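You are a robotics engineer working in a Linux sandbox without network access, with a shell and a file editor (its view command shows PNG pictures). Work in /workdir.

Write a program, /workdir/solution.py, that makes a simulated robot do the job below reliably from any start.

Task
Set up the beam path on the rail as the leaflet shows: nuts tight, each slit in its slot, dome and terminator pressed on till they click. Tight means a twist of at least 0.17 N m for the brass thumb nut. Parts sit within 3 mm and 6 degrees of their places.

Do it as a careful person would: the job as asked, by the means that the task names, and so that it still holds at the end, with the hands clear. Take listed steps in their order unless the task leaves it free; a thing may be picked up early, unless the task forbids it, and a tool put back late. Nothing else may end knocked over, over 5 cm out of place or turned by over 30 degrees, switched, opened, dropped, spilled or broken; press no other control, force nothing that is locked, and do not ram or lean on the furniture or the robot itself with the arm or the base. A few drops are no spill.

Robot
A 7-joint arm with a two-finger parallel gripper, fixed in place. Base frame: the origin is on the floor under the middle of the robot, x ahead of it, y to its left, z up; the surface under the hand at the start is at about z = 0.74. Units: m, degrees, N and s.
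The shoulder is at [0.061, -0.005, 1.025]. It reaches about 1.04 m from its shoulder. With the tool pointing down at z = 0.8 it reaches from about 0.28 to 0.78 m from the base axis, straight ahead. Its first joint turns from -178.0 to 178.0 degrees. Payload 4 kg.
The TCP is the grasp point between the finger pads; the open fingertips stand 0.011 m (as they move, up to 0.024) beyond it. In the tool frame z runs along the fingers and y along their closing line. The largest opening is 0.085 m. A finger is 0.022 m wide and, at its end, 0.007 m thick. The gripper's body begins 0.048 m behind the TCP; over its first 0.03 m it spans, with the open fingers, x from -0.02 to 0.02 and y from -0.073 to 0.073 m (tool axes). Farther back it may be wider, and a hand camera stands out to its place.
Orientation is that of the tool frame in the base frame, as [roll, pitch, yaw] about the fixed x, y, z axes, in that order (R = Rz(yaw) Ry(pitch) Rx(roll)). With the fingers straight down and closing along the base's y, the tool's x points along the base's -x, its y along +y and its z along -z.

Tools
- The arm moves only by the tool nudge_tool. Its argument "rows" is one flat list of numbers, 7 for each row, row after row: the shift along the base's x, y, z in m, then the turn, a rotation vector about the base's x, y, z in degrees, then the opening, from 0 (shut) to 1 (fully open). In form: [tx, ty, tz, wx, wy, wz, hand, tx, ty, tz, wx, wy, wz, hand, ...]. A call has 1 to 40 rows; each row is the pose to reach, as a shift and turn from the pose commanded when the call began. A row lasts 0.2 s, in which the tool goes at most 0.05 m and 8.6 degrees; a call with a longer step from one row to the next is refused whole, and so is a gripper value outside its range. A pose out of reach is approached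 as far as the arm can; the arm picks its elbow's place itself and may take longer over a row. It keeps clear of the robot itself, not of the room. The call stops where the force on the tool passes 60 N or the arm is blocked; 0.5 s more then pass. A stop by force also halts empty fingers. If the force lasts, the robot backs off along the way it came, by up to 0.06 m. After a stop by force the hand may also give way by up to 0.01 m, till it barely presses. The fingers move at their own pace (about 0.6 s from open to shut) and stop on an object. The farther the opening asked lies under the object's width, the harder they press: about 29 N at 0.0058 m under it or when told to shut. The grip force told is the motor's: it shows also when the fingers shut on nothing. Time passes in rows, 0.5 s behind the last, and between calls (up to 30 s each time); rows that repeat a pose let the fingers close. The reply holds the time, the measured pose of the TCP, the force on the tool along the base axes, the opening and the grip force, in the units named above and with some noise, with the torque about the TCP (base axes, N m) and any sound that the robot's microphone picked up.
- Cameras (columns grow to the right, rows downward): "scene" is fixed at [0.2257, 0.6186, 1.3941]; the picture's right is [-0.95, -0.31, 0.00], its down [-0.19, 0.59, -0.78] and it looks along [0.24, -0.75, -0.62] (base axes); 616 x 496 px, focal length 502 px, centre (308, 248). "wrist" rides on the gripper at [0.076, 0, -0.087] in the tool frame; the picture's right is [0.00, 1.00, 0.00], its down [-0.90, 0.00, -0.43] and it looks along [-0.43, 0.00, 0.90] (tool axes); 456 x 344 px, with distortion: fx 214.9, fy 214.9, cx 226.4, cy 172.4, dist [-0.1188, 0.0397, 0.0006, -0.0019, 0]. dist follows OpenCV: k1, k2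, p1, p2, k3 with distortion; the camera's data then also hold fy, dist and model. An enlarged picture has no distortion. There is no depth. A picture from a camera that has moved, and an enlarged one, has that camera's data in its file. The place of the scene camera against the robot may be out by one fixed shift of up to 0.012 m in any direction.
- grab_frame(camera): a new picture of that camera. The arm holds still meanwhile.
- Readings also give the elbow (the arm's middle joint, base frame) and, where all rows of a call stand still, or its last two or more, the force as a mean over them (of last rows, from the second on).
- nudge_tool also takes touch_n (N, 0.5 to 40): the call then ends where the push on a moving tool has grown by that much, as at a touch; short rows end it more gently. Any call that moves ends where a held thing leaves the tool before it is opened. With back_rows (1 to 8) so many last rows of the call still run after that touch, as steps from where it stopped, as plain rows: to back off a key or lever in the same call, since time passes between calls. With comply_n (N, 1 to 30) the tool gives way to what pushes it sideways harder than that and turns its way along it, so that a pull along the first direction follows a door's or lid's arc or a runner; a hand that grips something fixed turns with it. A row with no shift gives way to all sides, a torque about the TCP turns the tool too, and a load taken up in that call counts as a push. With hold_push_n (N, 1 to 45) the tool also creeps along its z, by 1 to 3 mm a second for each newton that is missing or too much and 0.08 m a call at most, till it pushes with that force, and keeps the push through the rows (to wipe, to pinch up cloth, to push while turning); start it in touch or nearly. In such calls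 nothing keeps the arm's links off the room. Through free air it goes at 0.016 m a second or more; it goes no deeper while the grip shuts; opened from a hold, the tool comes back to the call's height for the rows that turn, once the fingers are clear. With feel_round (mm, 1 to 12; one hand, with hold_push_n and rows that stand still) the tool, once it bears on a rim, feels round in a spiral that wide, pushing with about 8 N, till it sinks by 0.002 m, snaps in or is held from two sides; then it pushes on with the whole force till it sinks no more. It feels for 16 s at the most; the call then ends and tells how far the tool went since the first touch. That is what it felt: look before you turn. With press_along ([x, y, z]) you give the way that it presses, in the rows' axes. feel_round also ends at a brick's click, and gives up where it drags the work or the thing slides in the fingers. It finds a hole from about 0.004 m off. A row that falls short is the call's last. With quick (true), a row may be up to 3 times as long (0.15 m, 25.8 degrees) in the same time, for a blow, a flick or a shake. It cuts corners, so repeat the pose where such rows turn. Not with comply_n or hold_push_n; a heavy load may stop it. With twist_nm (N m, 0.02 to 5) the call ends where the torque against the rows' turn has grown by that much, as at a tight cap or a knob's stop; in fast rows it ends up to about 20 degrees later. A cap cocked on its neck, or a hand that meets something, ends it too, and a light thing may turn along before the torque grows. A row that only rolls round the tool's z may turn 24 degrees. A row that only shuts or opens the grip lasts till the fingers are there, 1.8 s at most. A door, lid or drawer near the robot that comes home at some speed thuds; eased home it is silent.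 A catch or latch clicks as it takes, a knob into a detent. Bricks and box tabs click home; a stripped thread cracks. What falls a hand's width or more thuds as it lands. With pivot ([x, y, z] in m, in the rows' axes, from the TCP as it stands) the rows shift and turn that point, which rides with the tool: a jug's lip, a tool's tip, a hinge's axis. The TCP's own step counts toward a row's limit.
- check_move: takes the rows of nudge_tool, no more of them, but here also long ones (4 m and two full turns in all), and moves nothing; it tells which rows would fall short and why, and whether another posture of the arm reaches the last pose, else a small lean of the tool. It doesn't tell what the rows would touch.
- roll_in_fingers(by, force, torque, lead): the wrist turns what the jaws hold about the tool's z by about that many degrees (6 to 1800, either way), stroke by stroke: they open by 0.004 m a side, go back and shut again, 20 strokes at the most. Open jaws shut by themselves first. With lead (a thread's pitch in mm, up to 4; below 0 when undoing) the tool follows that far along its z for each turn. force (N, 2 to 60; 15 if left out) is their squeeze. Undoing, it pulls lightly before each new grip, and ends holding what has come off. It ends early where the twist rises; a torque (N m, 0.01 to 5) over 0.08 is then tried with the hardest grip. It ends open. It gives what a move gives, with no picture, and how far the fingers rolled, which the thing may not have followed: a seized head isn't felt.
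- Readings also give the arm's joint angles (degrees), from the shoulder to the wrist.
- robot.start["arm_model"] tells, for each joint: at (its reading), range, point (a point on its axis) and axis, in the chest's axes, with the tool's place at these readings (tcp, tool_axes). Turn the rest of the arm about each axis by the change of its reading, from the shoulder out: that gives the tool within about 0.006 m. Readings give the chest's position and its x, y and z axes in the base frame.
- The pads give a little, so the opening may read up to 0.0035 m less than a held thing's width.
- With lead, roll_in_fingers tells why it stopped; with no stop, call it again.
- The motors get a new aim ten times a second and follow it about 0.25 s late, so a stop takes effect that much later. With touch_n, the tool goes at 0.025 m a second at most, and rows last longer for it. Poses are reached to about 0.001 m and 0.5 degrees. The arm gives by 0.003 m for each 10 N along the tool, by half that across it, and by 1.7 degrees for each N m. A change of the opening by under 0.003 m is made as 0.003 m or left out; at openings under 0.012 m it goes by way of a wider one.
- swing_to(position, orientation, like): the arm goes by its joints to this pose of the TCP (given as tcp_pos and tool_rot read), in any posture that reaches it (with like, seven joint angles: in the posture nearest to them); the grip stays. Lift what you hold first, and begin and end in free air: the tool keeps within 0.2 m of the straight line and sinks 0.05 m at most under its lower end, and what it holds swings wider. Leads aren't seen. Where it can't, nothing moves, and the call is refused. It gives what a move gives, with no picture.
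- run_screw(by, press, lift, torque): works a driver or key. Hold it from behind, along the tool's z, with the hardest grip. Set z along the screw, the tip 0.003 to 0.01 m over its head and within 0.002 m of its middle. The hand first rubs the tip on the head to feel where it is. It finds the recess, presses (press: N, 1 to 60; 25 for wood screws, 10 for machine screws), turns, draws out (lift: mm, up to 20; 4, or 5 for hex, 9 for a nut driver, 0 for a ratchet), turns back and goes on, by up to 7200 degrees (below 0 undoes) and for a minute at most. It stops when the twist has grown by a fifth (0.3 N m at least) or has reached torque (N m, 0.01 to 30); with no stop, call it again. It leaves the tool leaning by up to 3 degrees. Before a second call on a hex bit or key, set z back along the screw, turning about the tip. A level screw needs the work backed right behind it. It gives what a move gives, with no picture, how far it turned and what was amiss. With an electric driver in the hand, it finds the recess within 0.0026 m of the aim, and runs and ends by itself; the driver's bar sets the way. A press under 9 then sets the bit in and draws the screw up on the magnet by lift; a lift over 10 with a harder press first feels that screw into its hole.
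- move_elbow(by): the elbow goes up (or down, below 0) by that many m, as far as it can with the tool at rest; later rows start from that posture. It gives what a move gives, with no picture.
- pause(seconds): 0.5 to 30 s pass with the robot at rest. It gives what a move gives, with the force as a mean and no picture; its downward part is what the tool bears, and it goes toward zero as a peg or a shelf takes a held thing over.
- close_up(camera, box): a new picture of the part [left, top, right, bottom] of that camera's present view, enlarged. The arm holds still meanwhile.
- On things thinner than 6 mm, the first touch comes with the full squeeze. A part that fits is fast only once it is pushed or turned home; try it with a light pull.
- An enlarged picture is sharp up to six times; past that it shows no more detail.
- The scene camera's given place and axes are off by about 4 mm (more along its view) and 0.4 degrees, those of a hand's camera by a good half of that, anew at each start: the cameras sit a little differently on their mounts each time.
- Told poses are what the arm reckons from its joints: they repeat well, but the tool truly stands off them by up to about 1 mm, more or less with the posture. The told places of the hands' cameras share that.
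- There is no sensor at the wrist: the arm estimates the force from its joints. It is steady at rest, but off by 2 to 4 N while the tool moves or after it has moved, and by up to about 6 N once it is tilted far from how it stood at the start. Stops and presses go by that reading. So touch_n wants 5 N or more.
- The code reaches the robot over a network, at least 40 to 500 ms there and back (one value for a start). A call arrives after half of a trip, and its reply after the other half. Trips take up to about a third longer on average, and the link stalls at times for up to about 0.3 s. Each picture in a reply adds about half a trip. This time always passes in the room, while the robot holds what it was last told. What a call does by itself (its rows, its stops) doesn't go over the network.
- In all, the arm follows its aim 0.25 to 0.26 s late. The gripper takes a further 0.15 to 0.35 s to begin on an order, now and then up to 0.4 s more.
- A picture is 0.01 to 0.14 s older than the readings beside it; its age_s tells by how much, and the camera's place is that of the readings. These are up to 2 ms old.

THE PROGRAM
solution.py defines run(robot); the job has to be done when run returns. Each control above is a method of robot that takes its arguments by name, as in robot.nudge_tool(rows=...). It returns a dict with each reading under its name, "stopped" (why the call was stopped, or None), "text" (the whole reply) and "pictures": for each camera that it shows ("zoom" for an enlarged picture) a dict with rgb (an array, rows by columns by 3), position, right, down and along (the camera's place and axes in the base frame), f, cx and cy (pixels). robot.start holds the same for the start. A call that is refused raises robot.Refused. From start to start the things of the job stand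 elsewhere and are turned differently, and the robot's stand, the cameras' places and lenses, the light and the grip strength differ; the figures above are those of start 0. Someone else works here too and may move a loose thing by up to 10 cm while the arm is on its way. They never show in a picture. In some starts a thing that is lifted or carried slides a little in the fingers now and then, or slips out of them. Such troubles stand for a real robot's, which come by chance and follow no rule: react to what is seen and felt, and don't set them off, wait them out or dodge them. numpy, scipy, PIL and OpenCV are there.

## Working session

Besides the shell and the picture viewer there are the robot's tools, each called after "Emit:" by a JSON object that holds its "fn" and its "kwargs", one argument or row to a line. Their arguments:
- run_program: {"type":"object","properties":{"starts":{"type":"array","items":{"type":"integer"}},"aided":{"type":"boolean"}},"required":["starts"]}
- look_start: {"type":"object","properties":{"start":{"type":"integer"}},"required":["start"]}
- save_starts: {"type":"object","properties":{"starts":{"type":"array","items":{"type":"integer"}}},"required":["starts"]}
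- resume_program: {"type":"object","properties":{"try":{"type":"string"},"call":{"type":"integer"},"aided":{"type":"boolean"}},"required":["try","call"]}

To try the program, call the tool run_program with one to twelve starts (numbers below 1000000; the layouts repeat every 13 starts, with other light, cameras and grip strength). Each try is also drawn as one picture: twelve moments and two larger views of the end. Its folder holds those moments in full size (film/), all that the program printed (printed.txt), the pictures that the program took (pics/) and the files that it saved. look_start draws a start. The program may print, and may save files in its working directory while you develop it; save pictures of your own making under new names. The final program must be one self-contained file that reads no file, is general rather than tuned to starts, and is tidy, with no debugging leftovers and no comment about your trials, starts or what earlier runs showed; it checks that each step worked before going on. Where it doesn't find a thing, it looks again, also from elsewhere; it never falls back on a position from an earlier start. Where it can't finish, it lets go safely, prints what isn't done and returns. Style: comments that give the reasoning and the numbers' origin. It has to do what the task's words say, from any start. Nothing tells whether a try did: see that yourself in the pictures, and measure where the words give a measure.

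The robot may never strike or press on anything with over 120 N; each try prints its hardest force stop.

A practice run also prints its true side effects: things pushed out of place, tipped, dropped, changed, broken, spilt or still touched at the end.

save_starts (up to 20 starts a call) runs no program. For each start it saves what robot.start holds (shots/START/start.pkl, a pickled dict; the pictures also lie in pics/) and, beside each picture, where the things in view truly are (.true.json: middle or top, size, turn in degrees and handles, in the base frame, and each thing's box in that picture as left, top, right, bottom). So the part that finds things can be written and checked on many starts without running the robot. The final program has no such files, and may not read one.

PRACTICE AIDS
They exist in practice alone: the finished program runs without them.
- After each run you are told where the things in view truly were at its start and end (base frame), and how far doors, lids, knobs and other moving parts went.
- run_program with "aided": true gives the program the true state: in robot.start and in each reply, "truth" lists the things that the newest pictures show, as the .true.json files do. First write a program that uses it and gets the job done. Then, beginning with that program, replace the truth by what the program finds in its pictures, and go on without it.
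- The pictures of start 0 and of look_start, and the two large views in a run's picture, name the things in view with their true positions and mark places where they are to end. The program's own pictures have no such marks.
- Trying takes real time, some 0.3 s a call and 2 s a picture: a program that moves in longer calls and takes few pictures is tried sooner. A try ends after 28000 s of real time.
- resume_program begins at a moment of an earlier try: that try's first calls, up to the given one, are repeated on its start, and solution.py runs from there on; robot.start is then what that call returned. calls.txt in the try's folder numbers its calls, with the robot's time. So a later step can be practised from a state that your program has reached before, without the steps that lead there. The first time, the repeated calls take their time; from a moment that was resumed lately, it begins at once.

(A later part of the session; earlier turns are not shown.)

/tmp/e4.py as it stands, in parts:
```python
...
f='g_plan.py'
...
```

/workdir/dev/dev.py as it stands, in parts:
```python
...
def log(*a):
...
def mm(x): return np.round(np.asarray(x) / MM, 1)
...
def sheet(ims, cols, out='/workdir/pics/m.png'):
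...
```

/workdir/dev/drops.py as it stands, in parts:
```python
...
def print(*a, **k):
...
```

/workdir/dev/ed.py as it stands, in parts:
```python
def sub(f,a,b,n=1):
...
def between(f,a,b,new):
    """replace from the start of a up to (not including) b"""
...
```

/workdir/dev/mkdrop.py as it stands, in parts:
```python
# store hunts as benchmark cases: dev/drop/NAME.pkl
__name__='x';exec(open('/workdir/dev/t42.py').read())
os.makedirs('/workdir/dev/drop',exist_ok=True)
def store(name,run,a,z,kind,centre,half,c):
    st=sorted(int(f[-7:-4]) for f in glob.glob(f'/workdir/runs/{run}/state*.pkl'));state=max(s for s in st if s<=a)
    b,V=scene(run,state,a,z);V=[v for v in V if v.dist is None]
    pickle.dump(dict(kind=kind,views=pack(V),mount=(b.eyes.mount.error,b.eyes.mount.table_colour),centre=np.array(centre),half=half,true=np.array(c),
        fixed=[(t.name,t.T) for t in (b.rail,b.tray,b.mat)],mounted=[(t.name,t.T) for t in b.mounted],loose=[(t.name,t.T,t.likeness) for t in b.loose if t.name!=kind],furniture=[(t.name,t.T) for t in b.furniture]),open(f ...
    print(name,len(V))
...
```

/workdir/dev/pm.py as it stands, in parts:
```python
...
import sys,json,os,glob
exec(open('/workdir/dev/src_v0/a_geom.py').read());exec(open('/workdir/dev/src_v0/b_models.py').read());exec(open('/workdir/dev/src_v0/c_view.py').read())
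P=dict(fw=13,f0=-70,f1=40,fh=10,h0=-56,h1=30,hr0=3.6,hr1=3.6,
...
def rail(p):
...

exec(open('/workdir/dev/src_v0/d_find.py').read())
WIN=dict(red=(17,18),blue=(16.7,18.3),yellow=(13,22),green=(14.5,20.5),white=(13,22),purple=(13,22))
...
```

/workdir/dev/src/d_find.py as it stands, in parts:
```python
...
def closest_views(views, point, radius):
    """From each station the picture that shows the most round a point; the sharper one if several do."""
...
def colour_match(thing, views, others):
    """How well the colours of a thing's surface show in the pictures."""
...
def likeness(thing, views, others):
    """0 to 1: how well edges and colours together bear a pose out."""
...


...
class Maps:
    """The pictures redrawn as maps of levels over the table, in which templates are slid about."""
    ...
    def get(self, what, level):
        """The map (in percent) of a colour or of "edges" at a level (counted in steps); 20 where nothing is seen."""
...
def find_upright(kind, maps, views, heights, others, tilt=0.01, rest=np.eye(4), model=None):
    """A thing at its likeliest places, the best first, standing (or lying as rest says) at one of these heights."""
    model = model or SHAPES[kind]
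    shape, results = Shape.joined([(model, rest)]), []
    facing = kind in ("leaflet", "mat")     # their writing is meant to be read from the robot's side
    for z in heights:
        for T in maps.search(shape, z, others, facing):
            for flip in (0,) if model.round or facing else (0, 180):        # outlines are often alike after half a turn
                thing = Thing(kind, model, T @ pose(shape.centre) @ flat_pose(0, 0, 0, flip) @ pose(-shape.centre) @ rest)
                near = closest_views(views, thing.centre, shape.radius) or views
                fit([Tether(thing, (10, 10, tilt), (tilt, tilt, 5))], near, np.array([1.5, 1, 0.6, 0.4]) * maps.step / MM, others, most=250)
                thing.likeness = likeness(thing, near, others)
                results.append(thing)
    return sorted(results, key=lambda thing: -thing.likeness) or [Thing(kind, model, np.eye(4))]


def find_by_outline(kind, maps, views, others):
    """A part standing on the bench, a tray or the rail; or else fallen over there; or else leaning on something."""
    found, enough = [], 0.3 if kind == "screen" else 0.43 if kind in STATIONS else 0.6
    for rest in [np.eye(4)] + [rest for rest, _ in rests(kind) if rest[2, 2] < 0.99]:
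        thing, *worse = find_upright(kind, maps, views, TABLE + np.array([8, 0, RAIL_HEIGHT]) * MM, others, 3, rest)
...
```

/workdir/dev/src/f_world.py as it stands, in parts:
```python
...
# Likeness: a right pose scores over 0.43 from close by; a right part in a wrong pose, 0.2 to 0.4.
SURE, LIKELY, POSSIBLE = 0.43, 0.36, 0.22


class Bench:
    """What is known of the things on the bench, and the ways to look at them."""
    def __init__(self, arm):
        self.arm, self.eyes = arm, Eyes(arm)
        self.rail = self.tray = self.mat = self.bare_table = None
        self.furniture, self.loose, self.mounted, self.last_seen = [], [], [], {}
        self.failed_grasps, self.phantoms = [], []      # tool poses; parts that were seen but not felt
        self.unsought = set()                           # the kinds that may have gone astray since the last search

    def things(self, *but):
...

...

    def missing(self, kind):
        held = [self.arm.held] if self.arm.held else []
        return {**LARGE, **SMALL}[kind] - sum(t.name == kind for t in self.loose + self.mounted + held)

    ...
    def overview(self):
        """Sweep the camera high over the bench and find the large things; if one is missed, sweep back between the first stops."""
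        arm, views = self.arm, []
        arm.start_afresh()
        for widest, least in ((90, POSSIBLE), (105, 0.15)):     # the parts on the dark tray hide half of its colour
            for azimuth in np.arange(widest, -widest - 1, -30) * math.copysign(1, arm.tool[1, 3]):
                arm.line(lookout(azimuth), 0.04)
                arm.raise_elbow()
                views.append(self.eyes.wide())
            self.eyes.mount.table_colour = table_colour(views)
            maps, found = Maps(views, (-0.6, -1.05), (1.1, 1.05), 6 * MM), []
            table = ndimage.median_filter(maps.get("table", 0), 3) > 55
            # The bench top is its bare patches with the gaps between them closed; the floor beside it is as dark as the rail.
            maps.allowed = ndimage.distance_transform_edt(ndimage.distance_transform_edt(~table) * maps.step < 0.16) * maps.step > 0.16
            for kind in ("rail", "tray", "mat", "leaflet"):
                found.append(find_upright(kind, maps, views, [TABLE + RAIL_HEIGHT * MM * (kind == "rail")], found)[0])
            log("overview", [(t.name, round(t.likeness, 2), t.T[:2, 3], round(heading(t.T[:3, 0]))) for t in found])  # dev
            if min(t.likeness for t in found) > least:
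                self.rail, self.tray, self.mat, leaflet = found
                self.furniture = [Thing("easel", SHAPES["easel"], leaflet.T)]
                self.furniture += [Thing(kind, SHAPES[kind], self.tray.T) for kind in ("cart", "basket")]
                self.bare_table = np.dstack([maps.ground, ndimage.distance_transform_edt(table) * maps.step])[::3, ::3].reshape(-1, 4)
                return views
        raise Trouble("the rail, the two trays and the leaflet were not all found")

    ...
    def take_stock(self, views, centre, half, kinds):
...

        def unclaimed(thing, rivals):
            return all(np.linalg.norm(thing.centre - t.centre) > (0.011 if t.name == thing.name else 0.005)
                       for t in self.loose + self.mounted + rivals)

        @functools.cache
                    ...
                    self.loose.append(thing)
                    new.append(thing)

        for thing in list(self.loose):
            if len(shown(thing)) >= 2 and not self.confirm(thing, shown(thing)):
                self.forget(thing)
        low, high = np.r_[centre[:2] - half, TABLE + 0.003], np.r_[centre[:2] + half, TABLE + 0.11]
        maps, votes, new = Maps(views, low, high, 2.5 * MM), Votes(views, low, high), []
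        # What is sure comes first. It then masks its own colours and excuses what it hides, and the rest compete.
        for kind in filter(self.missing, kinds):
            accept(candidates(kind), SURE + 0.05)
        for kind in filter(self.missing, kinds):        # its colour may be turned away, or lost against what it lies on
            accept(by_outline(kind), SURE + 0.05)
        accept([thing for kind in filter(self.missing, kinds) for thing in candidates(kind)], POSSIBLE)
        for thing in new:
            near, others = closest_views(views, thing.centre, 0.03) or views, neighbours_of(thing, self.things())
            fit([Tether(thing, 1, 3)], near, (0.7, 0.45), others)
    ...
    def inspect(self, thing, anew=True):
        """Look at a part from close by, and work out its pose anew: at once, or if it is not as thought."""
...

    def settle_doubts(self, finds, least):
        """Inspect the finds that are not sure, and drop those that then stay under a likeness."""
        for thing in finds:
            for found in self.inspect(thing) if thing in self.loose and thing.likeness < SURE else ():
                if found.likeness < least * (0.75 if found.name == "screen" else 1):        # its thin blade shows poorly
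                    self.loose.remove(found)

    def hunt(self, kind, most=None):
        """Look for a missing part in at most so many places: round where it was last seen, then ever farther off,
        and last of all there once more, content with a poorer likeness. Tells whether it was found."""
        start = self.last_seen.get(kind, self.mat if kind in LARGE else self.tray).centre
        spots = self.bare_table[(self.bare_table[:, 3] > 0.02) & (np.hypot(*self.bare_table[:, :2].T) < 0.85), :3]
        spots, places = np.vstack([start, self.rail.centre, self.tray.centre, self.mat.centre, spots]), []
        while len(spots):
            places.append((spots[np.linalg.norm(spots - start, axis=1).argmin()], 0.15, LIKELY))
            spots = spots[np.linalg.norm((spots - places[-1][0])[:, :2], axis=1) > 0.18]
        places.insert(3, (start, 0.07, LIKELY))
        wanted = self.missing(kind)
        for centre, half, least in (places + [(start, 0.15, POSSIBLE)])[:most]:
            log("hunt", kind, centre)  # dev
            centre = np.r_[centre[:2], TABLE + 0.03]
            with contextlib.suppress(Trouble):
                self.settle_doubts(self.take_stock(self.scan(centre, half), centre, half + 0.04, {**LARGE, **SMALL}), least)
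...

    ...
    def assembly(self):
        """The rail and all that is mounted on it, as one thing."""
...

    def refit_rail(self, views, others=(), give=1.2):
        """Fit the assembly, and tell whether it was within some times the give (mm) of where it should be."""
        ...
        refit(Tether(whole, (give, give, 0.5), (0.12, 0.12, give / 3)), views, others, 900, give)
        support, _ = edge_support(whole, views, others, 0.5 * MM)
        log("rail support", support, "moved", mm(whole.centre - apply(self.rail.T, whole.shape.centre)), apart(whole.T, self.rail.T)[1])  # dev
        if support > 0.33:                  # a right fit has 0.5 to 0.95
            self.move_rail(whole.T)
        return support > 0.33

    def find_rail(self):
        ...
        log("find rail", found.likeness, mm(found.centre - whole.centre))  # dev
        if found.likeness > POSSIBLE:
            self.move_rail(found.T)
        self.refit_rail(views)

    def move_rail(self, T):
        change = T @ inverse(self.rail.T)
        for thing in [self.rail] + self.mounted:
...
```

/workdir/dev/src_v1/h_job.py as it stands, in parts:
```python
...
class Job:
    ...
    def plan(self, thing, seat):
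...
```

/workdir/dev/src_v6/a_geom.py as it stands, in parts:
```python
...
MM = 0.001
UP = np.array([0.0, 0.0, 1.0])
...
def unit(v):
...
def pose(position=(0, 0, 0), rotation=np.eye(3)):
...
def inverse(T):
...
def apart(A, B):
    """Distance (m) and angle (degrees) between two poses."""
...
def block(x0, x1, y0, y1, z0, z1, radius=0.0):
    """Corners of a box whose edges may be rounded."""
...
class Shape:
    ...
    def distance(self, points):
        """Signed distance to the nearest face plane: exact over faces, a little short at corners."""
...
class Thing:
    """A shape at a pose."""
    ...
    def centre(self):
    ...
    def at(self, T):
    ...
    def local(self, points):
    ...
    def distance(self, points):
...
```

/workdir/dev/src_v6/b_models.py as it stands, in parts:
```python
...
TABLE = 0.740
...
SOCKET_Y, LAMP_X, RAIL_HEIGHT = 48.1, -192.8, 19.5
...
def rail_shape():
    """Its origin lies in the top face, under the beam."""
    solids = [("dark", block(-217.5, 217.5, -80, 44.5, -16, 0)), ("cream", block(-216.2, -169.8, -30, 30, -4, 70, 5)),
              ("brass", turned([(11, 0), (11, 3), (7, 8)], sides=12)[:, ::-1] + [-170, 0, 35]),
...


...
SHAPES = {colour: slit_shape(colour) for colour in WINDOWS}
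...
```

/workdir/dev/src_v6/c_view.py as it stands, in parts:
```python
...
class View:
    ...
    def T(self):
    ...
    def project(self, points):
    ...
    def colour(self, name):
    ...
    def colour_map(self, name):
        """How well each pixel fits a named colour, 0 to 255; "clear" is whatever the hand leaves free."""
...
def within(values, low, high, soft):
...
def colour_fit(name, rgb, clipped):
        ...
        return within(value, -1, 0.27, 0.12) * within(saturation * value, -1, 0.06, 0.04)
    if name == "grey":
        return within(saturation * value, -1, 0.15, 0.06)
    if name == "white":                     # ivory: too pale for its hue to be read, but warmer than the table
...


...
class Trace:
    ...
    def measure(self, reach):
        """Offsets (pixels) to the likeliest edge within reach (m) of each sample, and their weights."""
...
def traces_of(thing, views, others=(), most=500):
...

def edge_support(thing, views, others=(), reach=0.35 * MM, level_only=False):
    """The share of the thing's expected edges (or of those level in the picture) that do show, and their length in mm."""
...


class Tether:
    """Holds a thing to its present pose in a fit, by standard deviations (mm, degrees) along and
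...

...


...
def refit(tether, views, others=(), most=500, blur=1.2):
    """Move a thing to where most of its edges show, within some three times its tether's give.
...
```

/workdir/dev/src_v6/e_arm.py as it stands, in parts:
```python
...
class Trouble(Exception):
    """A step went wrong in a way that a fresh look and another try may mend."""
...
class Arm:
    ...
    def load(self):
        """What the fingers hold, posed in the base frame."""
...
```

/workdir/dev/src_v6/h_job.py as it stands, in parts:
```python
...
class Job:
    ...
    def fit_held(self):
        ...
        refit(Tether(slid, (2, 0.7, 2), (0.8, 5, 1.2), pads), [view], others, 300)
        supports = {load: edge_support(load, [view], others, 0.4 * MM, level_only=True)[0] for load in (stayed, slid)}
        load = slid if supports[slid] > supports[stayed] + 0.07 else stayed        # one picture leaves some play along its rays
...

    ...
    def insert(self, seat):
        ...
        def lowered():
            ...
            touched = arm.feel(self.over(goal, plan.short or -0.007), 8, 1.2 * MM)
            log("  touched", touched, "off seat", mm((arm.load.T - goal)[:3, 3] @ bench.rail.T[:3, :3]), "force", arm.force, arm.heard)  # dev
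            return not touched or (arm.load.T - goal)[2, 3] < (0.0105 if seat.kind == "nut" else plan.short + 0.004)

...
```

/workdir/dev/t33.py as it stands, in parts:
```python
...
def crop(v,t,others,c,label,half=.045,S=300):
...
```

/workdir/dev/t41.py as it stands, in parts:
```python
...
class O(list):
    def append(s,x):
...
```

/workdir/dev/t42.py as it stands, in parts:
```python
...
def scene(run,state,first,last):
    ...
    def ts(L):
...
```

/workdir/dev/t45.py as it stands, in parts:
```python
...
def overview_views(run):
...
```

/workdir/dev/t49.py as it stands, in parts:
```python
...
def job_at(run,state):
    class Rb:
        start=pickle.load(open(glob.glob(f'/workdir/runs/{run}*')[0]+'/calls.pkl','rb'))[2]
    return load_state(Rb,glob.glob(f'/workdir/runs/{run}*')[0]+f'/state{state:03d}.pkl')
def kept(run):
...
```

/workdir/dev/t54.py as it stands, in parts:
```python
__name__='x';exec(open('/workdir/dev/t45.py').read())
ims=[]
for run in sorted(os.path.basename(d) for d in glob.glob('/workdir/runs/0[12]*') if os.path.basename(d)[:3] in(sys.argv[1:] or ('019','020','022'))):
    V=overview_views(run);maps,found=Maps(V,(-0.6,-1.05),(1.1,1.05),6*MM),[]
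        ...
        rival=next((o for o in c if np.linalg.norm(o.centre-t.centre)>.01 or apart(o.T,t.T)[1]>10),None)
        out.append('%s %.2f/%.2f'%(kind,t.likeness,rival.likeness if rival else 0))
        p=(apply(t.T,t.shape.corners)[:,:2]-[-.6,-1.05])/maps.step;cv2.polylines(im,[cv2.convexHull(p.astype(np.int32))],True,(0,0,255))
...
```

View /workdir/pics/m.png

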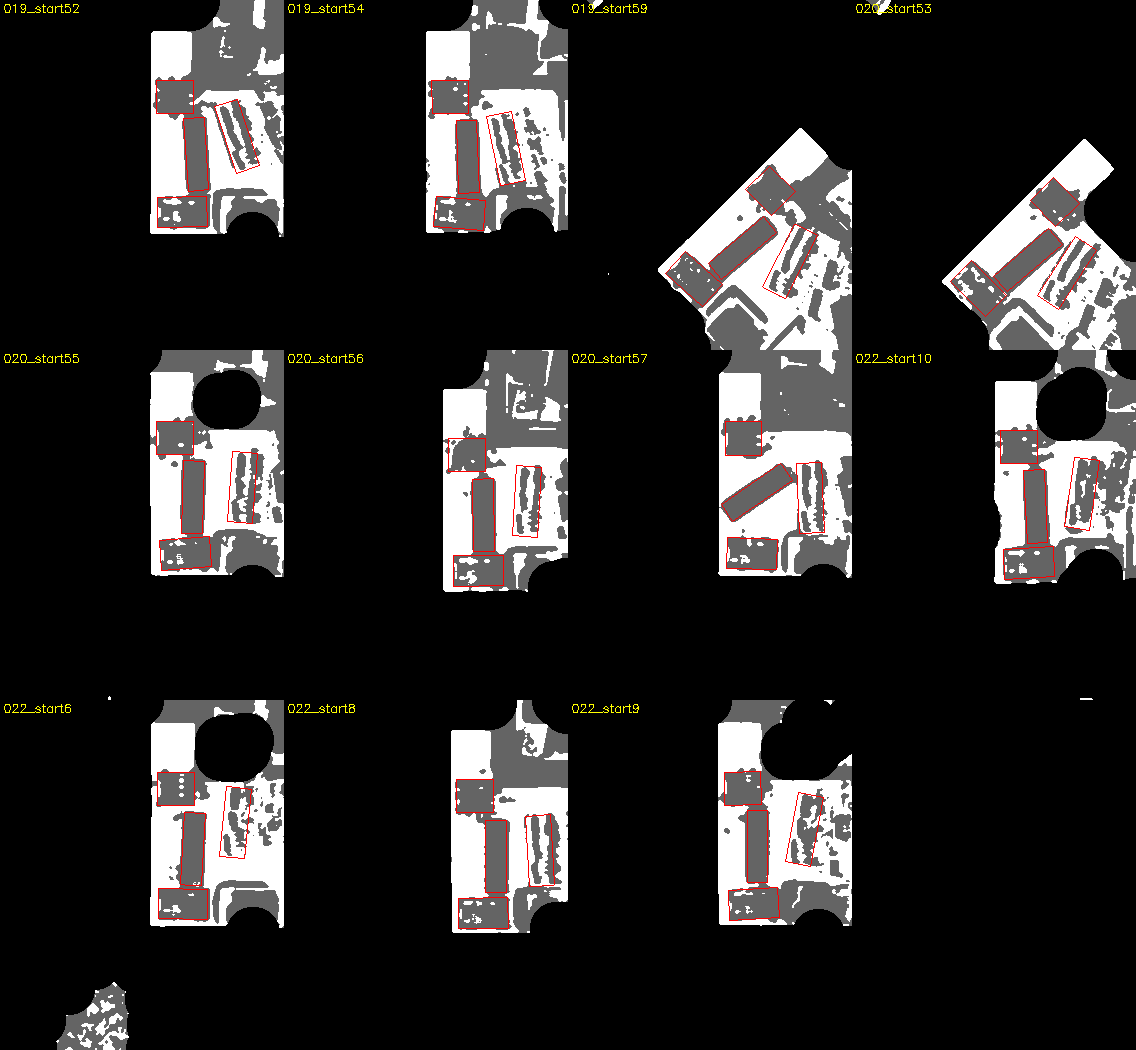

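```bash
cd /workdir; export OMP_NUM_THREADS=1 OPENBLAS_NUM_THREADS=1; python3 - <<'E'
exec(open('/workdir/dev/ed.py').read())
sub('c_view.py','''    if name == "grey":
''','''    if name == "slate":                     # the rail: lighter than black where it mirrors the ceiling, and less brown than the floor
        return within(value, 0.12, 0.42, 0.1) * within(saturation * value, -1, 0.028, 0.02)
    if name == "grey":
''')
sub('b_models.py','''[("dark", block(-217.5, 217.5''','''[("slate", block(-217.5, 217.5''')
E
cat > dev/t55.py <<'E'
__name__='x';exec(open('/workdir/dev/t45.py').read())
ims=[]
for run in sorted(os.path.basename(d) for d in glob.glob('/workdir/runs/0[12]*') if os.path.basename(d)[:3] in(sys.argv[1:] or ('019','020','022'))):
    V=overview_views(run);maps,found=Maps(V,(-0.6,-1.05),(1.1,1.05),6*MM),[]
    table=ndimage.median_filter(maps.get('table',0),3)>55
    maps.allowed = ndimage.distance_transform_edt(ndimage.distance_transform_edt(~table) * maps.step < 0.16) * maps.step > 0.16
    out=[]
    for kind in ('rail','tray','mat'):
        c=find_upright(kind,maps,V,[TABLE+RAIL_HEIGHT*MM*(kind=='rail')],found);t=c[0]
        rival=next((o for o in c if np.linalg.norm(o.centre-t.centre)>.01 or apart(o.T,t.T)[1]>10),None)
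        if kind!='tray': out.append(kind+' '+' / '.join('%.2f e%.2f c%.2f'%(u.likeness,edge_support(u,near,found,.45*MM)[0],colour_match(u,near,found)) for u in (t,rival) if u for near in [closest_views(V,u.centre,u.shape.radius)])+' d%s'%(mm(rival.centre-t.centre)[:2].round() if rival else ''))
        found.append(t)
    print(run,out)
    v=min(V,key=lambda v:np.linalg.norm(v.project(t.centre)-[228,150]));im=crop(v,t,[],t.centre,run,.2,300)
    v.rgb=np.dstack([v.colour_map('navy')]*3);ims+=[im,crop(v,None,[],t.centre,run,.2,300)]
sheet(ims,6)
E
python3 dev/t55.py
```

```text
019_start52 ['rail 0.72 e0.80 c0.90 / 0.32 e0.47 c0.69 d[ -3. -44.]', 'mat 0.30 e0.67 c0.45 / 0.19 e0.56 c0.35 d[-46.   0.]']Traceback (most recent call last):
  File "/workdir/dev/t55.py", line 14, in <module>
    v=min(V,key=lambda v:np.linalg.norm(v.project(t.centre)-[228,150]));im=crop(v,t,[],t.centre,run,.2,300)
                                                                           ^^^^
NameError: name 'crop' is not defined
```

View /workdir/pics/m.png

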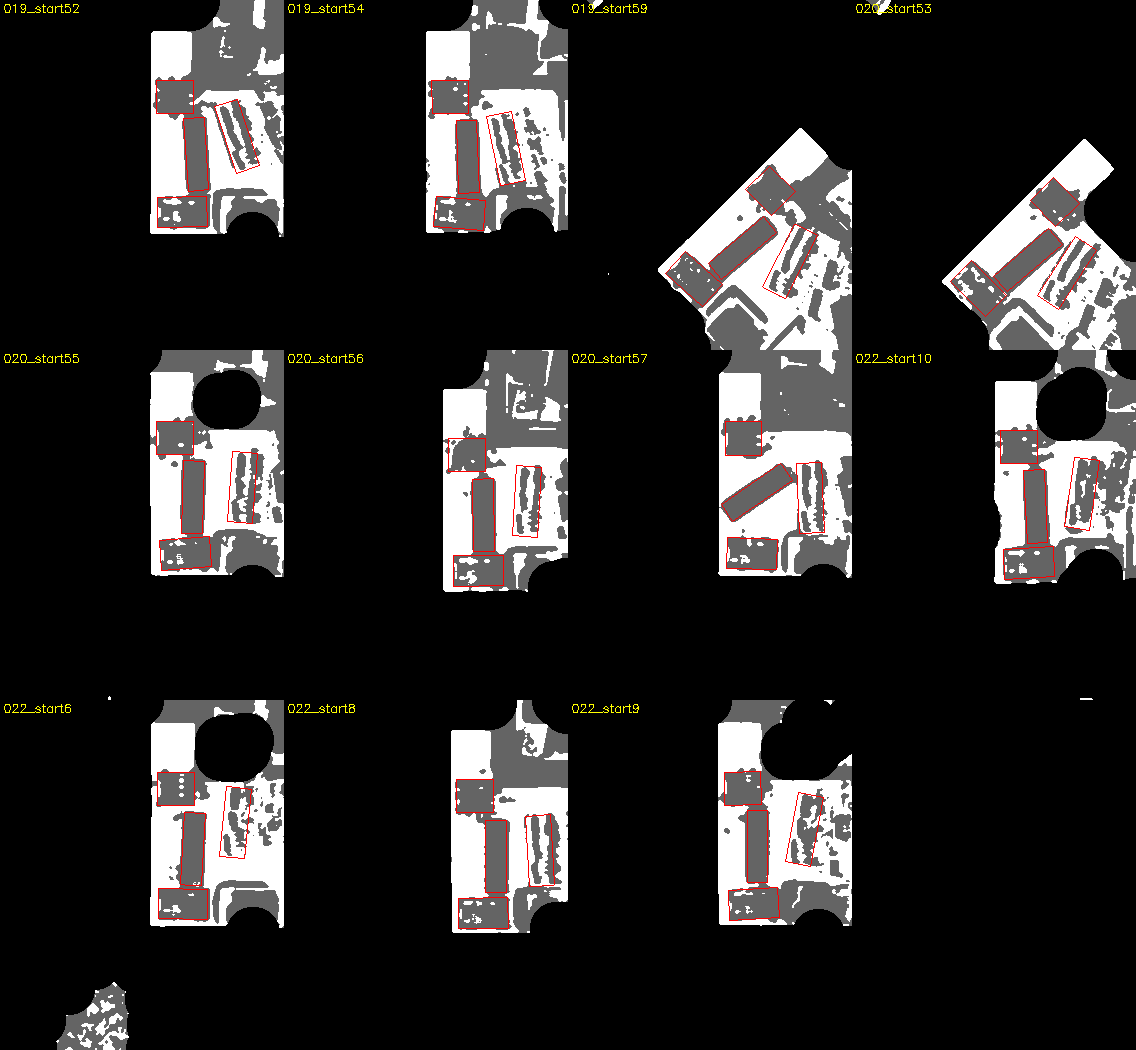

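```bash
cd /workdir; export OMP_NUM_THREADS=1 OPENBLAS_NUM_THREADS=1; sed -i "1a exec(open('/workdir/dev/t33.py').read().split('if __name__')[0].split('\\\\n',1)[1])" dev/t55.py; python3 dev/t55.py
```

```text
019_start52 ['rail 0.72 e0.80 c0.90 / 0.32 e0.47 c0.69 d[ -3. -44.]', 'mat 0.30 e0.67 c0.45 / 0.19 e0.56 c0.35 d[-46.   0.]']
019_start54 ['rail 0.71 e0.80 c0.89 / 0.40 e0.50 c0.82 d[ -2. -43.]', 'mat 0.38 e0.84 c0.45 / 0.19 e0.54 c0.35 d[-58.  -4.]']
019_start59 ['rail 0.65 e0.76 c0.86 / 0.36 e0.56 c0.65 d[ 2. -2.]', 'mat 0.25 e0.80 c0.32 / 0.19 e0.56 c0.33 d[-60. -27.]']
020_start53 ['rail 0.66 e0.75 c0.88 / 0.33 e0.48 c0.70 d[ 33. -29.]', 'mat 0.29 e0.61 c0.48 / 0.27 e0.59 c0.47 d[-32. -32.]']
020_start55 ['rail 0.58 e0.67 c0.87 / 0.30 e0.42 c0.73 d[  2. -44.]', 'mat 0.24 e0.68 c0.36 / 0.17 e0.47 c0.38 d[-62.   4.]']
020_start56 ['rail 0.57 e0.71 c0.80 / 0.30 e0.49 c0.62 d[ 0. -0.]', 'mat 0.26 e0.73 c0.36 / 0.21 e0.55 c0.38 d[-68.   1.]']
020_start57 ['rail 0.65 e0.75 c0.86 / 0.36 e0.53 c0.67 d[-1.  1.]', 'mat 0.35 e0.79 c0.44 / 0.17 e0.49 c0.36 d[-55.  -2.]']
022_start10 ['rail 0.71 e0.78 c0.91 / 0.39 e0.48 c0.81 d[ -2. -43.]', 'mat 0.35 e0.82 c0.43 / 0.20 e0.50 c0.39 d[-63.   2.]']
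022_start6 ['rail 0.58 e0.66 c0.89 / 0.33 e0.43 c0.76 d[  1. -44.]', 'mat 0.37 e0.74 c0.51 / 0.20 e0.50 c0.41 d[-54.  -0.]']
022_start8 ['rail 0.54 e0.67 c0.81 / 0.31 e0.49 c0.63 d[ 0. -2.]', 'mat 0.25 e0.69 c0.37 / 0.17 e0.57 c0.30 d[-44.  -0.]']
022_start9 ['rail 0.57 e0.64 c0.89 / 0.33 e0.45 c0.74 d[ -0. -49.]', 'mat 0.25 e0.73 c0.34 / 0.18 e0.54 c0.34 d[-66.   3.]']
```

View /workdir/pics/m.png

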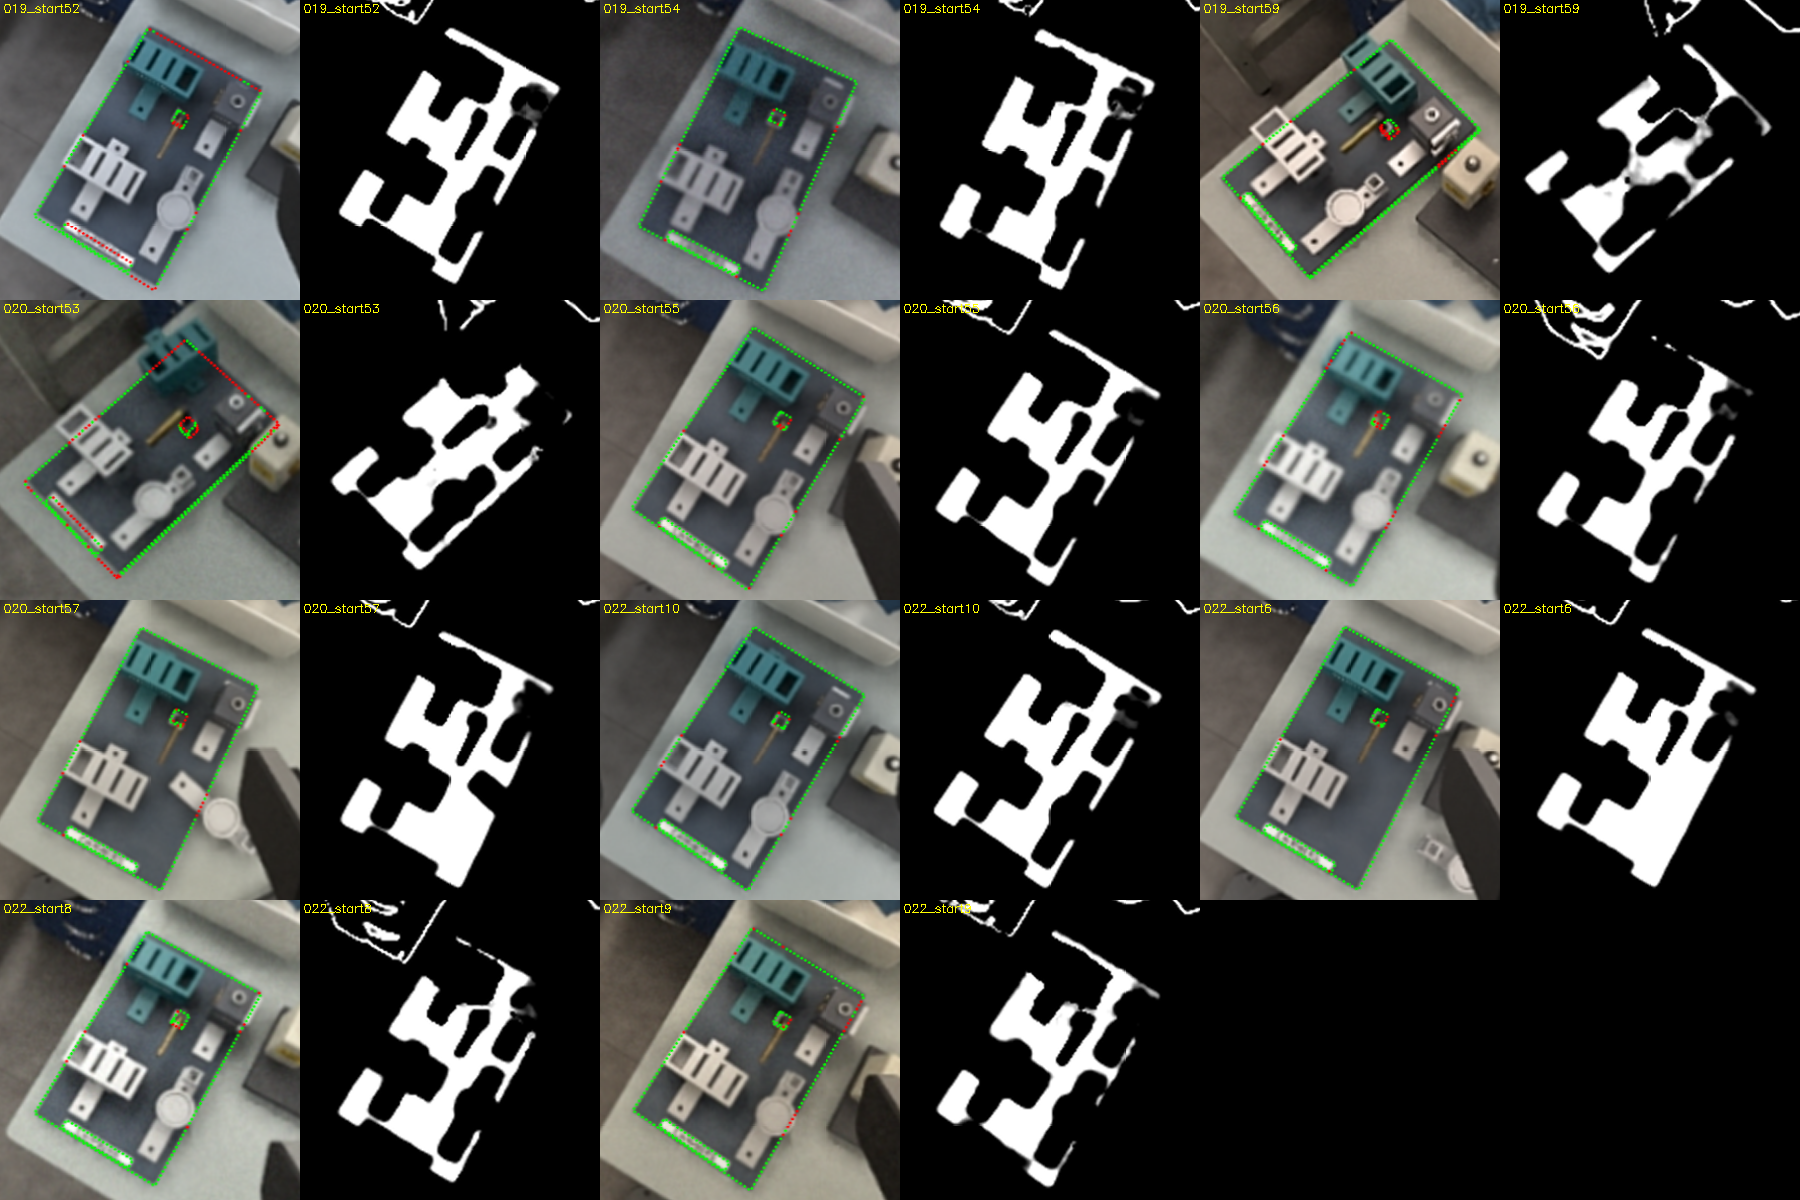

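```bash
cd /workdir; export OMP_NUM_THREADS=1 OPENBLAS_NUM_THREADS=1; python3 - <<'E'
exec(open('/workdir/dev/ed.py').read())
sub('d_find.py','''                results.append(thing)
    return sorted''','''                results.append(thing)
    for thing in sorted(results, key=lambda thing: -thing.likeness)[:2]:        # a fit may have settled one edge off
        near, give = closest_views(views, thing.centre, shape.radius) or views, 0.7 * maps.step / MM
        other = thing.at(thing.T)
        refit(Tether(other, (give, give, tilt), (tilt, tilt, 1)), near, others, 250, 0.6 * give)
        other.likeness = likeness(other, near, others)
        results.append(other)
    return sorted''')
sub('f_world.py','''        for widest, least in ((90, POSSIBLE), (105, 0.15)):     # the parts on the dark tray hide half of its colour
''','''        for widest, share in ((90, 1), (105, 0.7)):
''')
sub('f_world.py','''            for kind in ("rail", "tray", "mat", "leaflet"):
''','''            for kind in LANDMARKS:
''')
sub('f_world.py','''            if min(t.likeness for t in found) > least:
''','''            if all(t.likeness > share * LANDMARKS[t.name] for t in found):
''')
sub('f_world.py','''SURE, LIKELY, POSSIBLE = 0.43, 0.36, 0.22
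''','''SURE, LIKELY, POSSIBLE = 0.43, 0.36, 0.22
# The likeness that tells these from chance fits when seen from high up. The parts on the dark mat hide half of its colour.
LANDMARKS = {"rail": 0.46, "tray": 0.38, "mat": 0.22, "leaflet": 0.42}
''')
E
python3 dev/t55.py; grep -h "rail support" runs/0{19,20,22}*/log.txt | awk '{print $5}' | sort -n | awk '{a[NR]=$1} END{print NR, a[1],a[2],a[3],a[4],a[5],a[6],a[8],a[10],a[int(NR*.05)],a[int(NR/2)]}'; grep -h "touched False off" runs/0{19,20,22}*/log.txt | awk '{print $9,$10,$11,$12}' | cut -c1-30 | sort | uniq -c | sort -k4 | head -50
```

```text
019_start52 ['rail 0.72 e0.80 c0.90 / 0.32 e0.47 c0.70 d[ -3. -44.]', 'mat 0.37 e0.82 c0.45 / 0.19 e0.56 c0.35 d[-52.   0.]']
019_start54 ['rail 0.71 e0.81 c0.89 / 0.40 e0.50 c0.82 d[ -2. -42.]', 'mat 0.38 e0.84 c0.45 / 0.19 e0.54 c0.35 d[-58.  -4.]']
019_start59 ['rail 0.65 e0.76 c0.86 / 0.36 e0.56 c0.65 d[ 2. -2.]', 'mat 0.25 e0.80 c0.32 / 0.20 e0.57 c0.35 d[-60. -28.]']
020_start53 ['rail 0.66 e0.75 c0.88 / 0.34 e0.48 c0.70 d[ 33. -29.]', 'mat 0.33 e0.72 c0.47 / 0.27 e0.59 c0.47 d[-36. -37.]']
020_start55 ['rail 0.58 e0.67 c0.87 / 0.30 e0.42 c0.73 d[  2. -44.]', 'mat 0.25 e0.69 c0.36 / 0.17 e0.47 c0.38 d[-62.   4.]']
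020_start56 ['rail 0.57 e0.71 c0.80 / 0.30 e0.49 c0.62 d[ 0. -0.]', 'mat 0.26 e0.73 c0.36 / 0.21 e0.55 c0.38 d[-68.   1.]']
020_start57 ['rail 0.65 e0.75 c0.86 / 0.36 e0.53 c0.67 d[-1.  1.]', 'mat 0.35 e0.79 c0.44 / 0.18 e0.49 c0.36 d[-54.  -2.]']
022_start10 ['rail 0.71 e0.79 c0.91 / 0.39 e0.49 c0.81 d[ -1. -42.]', 'mat 0.35 e0.82 c0.43 / 0.20 e0.50 c0.39 d[-63.   2.]']
022_start6 ['rail 0.58 e0.66 c0.89 / 0.33 e0.43 c0.76 d[  1. -44.]', 'mat 0.38 e0.74 c0.51 / 0.20 e0.50 c0.41 d[-54.  -0.]']
022_start8 ['rail 0.54 e0.67 c0.81 / 0.31 e0.49 c0.64 d[ 0. -1.]', 'mat 0.25 e0.69 c0.37 / 0.17 e0.57 c0.30 d[-44.  -0.]']
022_start9 ['rail 0.57 e0.64 c0.89 / 0.33 e0.45 c0.74 d[ -0. -49.]', 'mat 0.25 e0.73 c0.34 / 0.18 e0.54 c0.34 d[-66.   3.]']
416 0.252 0.383 0.556 0.575 0.577 0.581 0.622 0.639 0.668 0.79
      1 1.8] force [ 0.1
      1 1.7] force [ 1.3
      1 6.7] force [ 2.6
      1 1.1] force [-0.1 0.4
      1 1.5] force [-0.3 -0.3
      1 0.8] force [-1.3 -3.2
      1 1.6] force [-1.5 -1.
      1 14.2] force [-2.3 -5.
      1 -6.9] force [-2.7 1.1
      1 0. 14. ] force
      1 -0.1 1.6] force [
      1 -0.3 3.4] force [
      1 0.1 10.2] force [-2.7
```

```bash
cd /workdir; export OMP_NUM_THREADS=1 OPENBLAS_NUM_THREADS=1; python3 - <<'E'
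exec(open('/workdir/dev/ed.py').read())
between('c_view.py','def edge_support(','class Tether:','''def edge_support(thing, views, others=(), reach=0.35 * MM, way=None):
    """The share of the thing's expected edges that do show, and their length in mm.
    If a way is given, edges count only as far as they would show a shift along it."""
    found = total = 0.0
    for trace in traces_of(thing, views, others):
        trace.measure(reach)
        length = trace.length
        if way is not None:
            length = length * np.sum(trace.normals * unit(trace.view.project(trace.points + MM * way) - trace.pixels), 1) ** 2
        found, total = found + trace.found @ length, total + length.sum()
    return found / max(total, 1e-9), total


''')
sub('h_job.py','''level_only=True)[0]''','''view.T[:3, 1])[0]''')
E
cat > dev/t56.py <<'E'
# lengthwise support of the rail, right and shifted
__name__='x';exec(open('/workdir/dev/t42.py').read());exec(open('/workdir/dev/t49.py').read().split('\n',1)[1])
import re
for run in sys.argv[1:]:
    d=glob.glob(f'/workdir/runs/{run}*')[0];st=sorted(int(f[-7:-4]) for f in glob.glob(d+'/state*.pkl'))
    ks=[int(m.group(1)) for l in open(d+'/log.txt') for m in [re.match(r'\[(\d+) \d+s\] rail support',l)] if m];K={k['call']:k for k in kept(run)}
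    b,V=scene(run,st[0],0,9999);V={v.k:v for v in V};out=[]
    for k in ks[:9]+ks[12:60:7]:
        s=max(x for x in st if x<=k);dd=pickle.load(open(d+f'/state{s:03d}.pkl','rb'));ts=lambda L:[Thing(n,SHAPES[n],T) for n,T,_ in L]
        b.rail,b.tray,b.mat=ts(dd['fixed']);b.mounted,b.loose=ts(dd['mounted']),ts(dd['loose']);v=V[k]
        if k-1 not in K: continue
        h=K[k-1];load=h['load'] if 'load' in h else Thing(h['name'],SHAPES[h['name']],v.tool@h['fitted']);res=[]
        for dx,dy in ((0,0),(.008,0),(.03,0),(-.06,0),(0,.02)):
            whole=b.assembly();others=b.things(b.rail,*b.mounted)+[load];whole.T=whole.T@pose((dx,dy,0))
            refit(Tether(whole,(1.2,1.2,.5),(.12,.12,.4)),[v],others,900,1.2)
            a,_=edge_support(whole,[v],others,.5*MM);c,n=edge_support(whole,[v],others,.5*MM,whole.T[:3,0]);res.append('%.2f/%.2f'%(a,c)+('(%d)'%n if not res else ''))
        print(run,k,load.name,*res)
E
grep -n "def keep" -A6 dev/dev.py; python3 dev/t56.py 020_start55 022_start8 020_start57
```

```text
65:def keep(tag, view, tool, held, load, others, opening):
66-    with open(_LOG['dir'] + '/keep.pkl', 'ab') as f:
67-        _pickle.dump(dict(tag=tag, call=_LOG['calls'], name=held.name, tool=tool, start=held.T, fitted=inverse(tool) @ load.T, base=held.likeness, opening=opening, others=[(o.name, o.T) for o in others],
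68-                          picture=dict(rgb=view.rgb, f=view.f, cx=view.c[0] + 0.5, cy=view.c[1] + 0.5, position=view.told[:3, 3], right=view.told[:3, 0], down=view.told[:3, 1], along=view.told[:3, 2]),
69-                          mount=(view.mount.error, view.mount.table_colour)), f)
020_start55 69 silver 0.71/0.59(206) 0.41/0.11 0.38/0.19 0.68/0.10 0.24/0.37
020_start55 72 silver 0.78/0.74(227) 0.40/0.07 0.35/0.23 0.60/0.12 0.24/0.41
020_start55 88 stage 0.78/0.79(733) 0.49/0.25 0.44/0.26 0.51/0.17 0.16/0.24
020_start55 91 stage 0.80/0.83(342) 0.51/0.23 0.45/0.25 0.57/0.10 0.20/0.32
020_start55 109 teal 0.93/0.84(23) 0.78/0.31 0.67/0.03 0.40/0.02 0.20/0.14
020_start55 112 teal 0.84/0.77(159) 0.73/0.51 0.58/0.06 0.43/0.22 0.15/0.25
020_start55 147 nut 0.75/0.71(1646) 0.44/0.32 0.30/0.25 0.27/0.21 0.26/0.36
020_start55 221 nut 0.68/0.65(105) 0.37/0.10 0.41/0.36 0.25/0.18 0.23/0.35
020_start55 389 blue 0.76/0.73(1898) 0.35/0.21 0.26/0.20 0.27/0.21 0.22/0.30
020_start55 443 white 0.77/0.71(561) 0.34/0.17 0.31/0.19 0.26/0.23 0.22/0.36
022_start8 71 silver 0.69/0.51(210) 0.43/0.12 0.49/0.58 0.69/0.13 0.20/0.30
022_start8 74 silver 0.79/0.73(233) 0.38/0.06 0.35/0.21 0.64/0.18 0.30/0.47
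020_start57 68 silver 0.70/0.58(208) 0.48/0.23 0.38/0.17 0.65/0.09 0.26/0.32
020_start57 71 silver 0.76/0.71(227) 0.39/0.03 0.31/0.19 0.57/0.09 0.27/0.46
020_start57 87 stage 0.82/0.75(714) 0.43/0.21 0.37/0.20 0.43/0.19 0.19/0.32
020_start57 90 stage 0.82/0.81(416) 0.42/0.27 0.28/0.18 0.26/0.19 0.27/0.45
020_start57 106 teal 0.95/0.92(65) 0.51/0.17 0.21/0.02 0.67/0.02 0.04/0.07
020_start57 109 teal 0.96/0.93(50) 0.44/0.06 0.19/0.05 0.62/0.01 0.12/0.24
020_start57 144 nut 0.76/0.72(1399) 0.43/0.28 0.39/0.30 0.33/0.23 0.27/0.39
020_start57 207 nut 0.82/0.77(130) 0.79/0.73 0.50/0.33 0.31/0.16 0.21/0.38
020_start57 331 blue 0.83/0.81(1484) 0.82/0.79 0.37/0.24 0.37/0.28 0.26/0.35
020_start57 370 white 0.83/0.82(839) 0.26/0.16 0.25/0.21 0.31/0.30 0.29/0.43
020_start57 460 screen 0.76/0.73(1972) 0.39/0.28 0.34/0.24 0.29/0.21 0.23/0.27
```

```bash
cd /workdir; export OMP_NUM_THREADS=1 OPENBLAS_NUM_THREADS=1; python3 - <<'E'
exec(open('/workdir/dev/ed.py').read())
sub('f_world.py','''        support, _ = edge_support(whole, views, others, 0.5 * MM)
''','''        # Its long sides would fit just as well after a shift along them.
        support = min(edge_support(whole, views, others, 0.5 * MM, way)[0] for way in (None, whole.T[:3, 0]))
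''')
sub('f_world.py','''        if support > 0.33:                  # a right fit has 0.5 to 0.95
            self.move_rail(whole.T)
        return support > 0.33
''','''        if support > self.rail_support:
            self.move_rail(whole.T)
        return support > self.rail_support
''')
sub('f_world.py','''        self.unsought = set()  ''','''        self.rail_support = 0.42                        # a right fit shows 0.5 to 0.95 of the rail's edges
        self.unsought = set()  ''')
sub('f_world.py','''        if found.likeness > POSSIBLE:
            self.move_rail(found.T)
        self.refit_rail(views)
''','''        if found.likeness > POSSIBLE:
            self.move_rail(found.T)
        self.refit_rail(views)
        if np.linalg.norm(self.rail.centre - centre) < 3 * MM:      # a false alarm: this camera shows fewer edges
            self.rail_support *= 0.75
''')
between('f_world.py','    def settle_doubts(','    def hunt(','''    def reconsider(self, thing, least):
        """Inspect a part, and drop it as a chance fit if it then stays under a likeness or can't be seen from close by."""
        last_seen, poor = dict(self.last_seen), [thing]
        with contextlib.suppress(Trouble):
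            poor = [t for t in self.inspect(thing) if t.likeness < least * (0.75 if t.name == "screen" else 1)]     # its thin blade shows poorly
        self.loose = [t for t in self.loose if t not in poor]
        self.last_seen.update(last_seen)

    def settle_doubts(self, finds, least):
        for thing in finds:
            if thing in self.loose and thing.likeness < SURE:
                self.reconsider(thing, least)

''')
sub('f_world.py','''        def unclaimed(thing, rivals):
            return all(np.linalg.norm(thing.centre - t.centre) > (0.011 if t.name == thing.name else 0.005)
                       for t in self.loose + self.mounted + rivals)
''','''        def unclaimed(thing, rivals):
            return self.in_the_open(thing.centre[None])[0] and all(
                np.linalg.norm(thing.centre - t.centre) > (0.011 if t.name == thing.name else 0.005) for t in self.loose + self.mounted + rivals)
''')
sub('f_world.py','''        # What is sure comes first.''','''        maps.allowed = self.in_the_open(maps.ground.reshape(-1, 3) + 0.01 * UP).reshape(maps.allowed.shape)
        # What is sure comes first.''')
sub('f_world.py','''    def missing(self, kind):''','''    def in_the_open(self, points):
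        """Which points lie in no furniture, give or take its margin. The leaflet's drawings look much like the parts."""
        return np.min([thing.distance(points) for thing in self.furniture], 0) > -0.008

    def missing(self, kind):''')
sub('h_job.py','''            log("  touched", touched''','''            if not touched and not plan.short:
                self.rail_lost = True
                raise Trouble(f"nothing was felt where the {seat.kind} part should have come to rest")
            log("  touched", touched''')
E
cat > dev/t57.py <<'E'
__name__='x';exec(open('/workdir/dev/t42.py').read())
b,V=scene('022_start6',720,715,720);t=[t for t in b.loose if t.name=='screen'][0];print(b.rail.local(t.centre)/MM,(inverse(b.rail.T)@t.T).round(2))
ims=[crop(v,u,b.things(),t.centre,str(v.k),.07,400) for u in(None,t) for v in closest_views(V,t.centre,.05)];sheet(ims,3)
E
python3 dev/t57.py
```

```text
Traceback (most recent call last):
  File "/workdir/dev/t57.py", line 2, in <module>
    b,V=scene('022_start6',720,715,720);t=[t for t in b.loose if t.name=='screen'][0];print(b.rail.local(t.centre)/MM,(inverse(b.rail.T)@t.T).round(2))
        ~~~~~^^^^^^^^^^^^^^^^^^^^^^^^^^
  File "<string>", line 3, in scene
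FileNotFoundError: [Errno 2] No such file or directory: '/workdir/runs/022_start6/state720.pkl'
```

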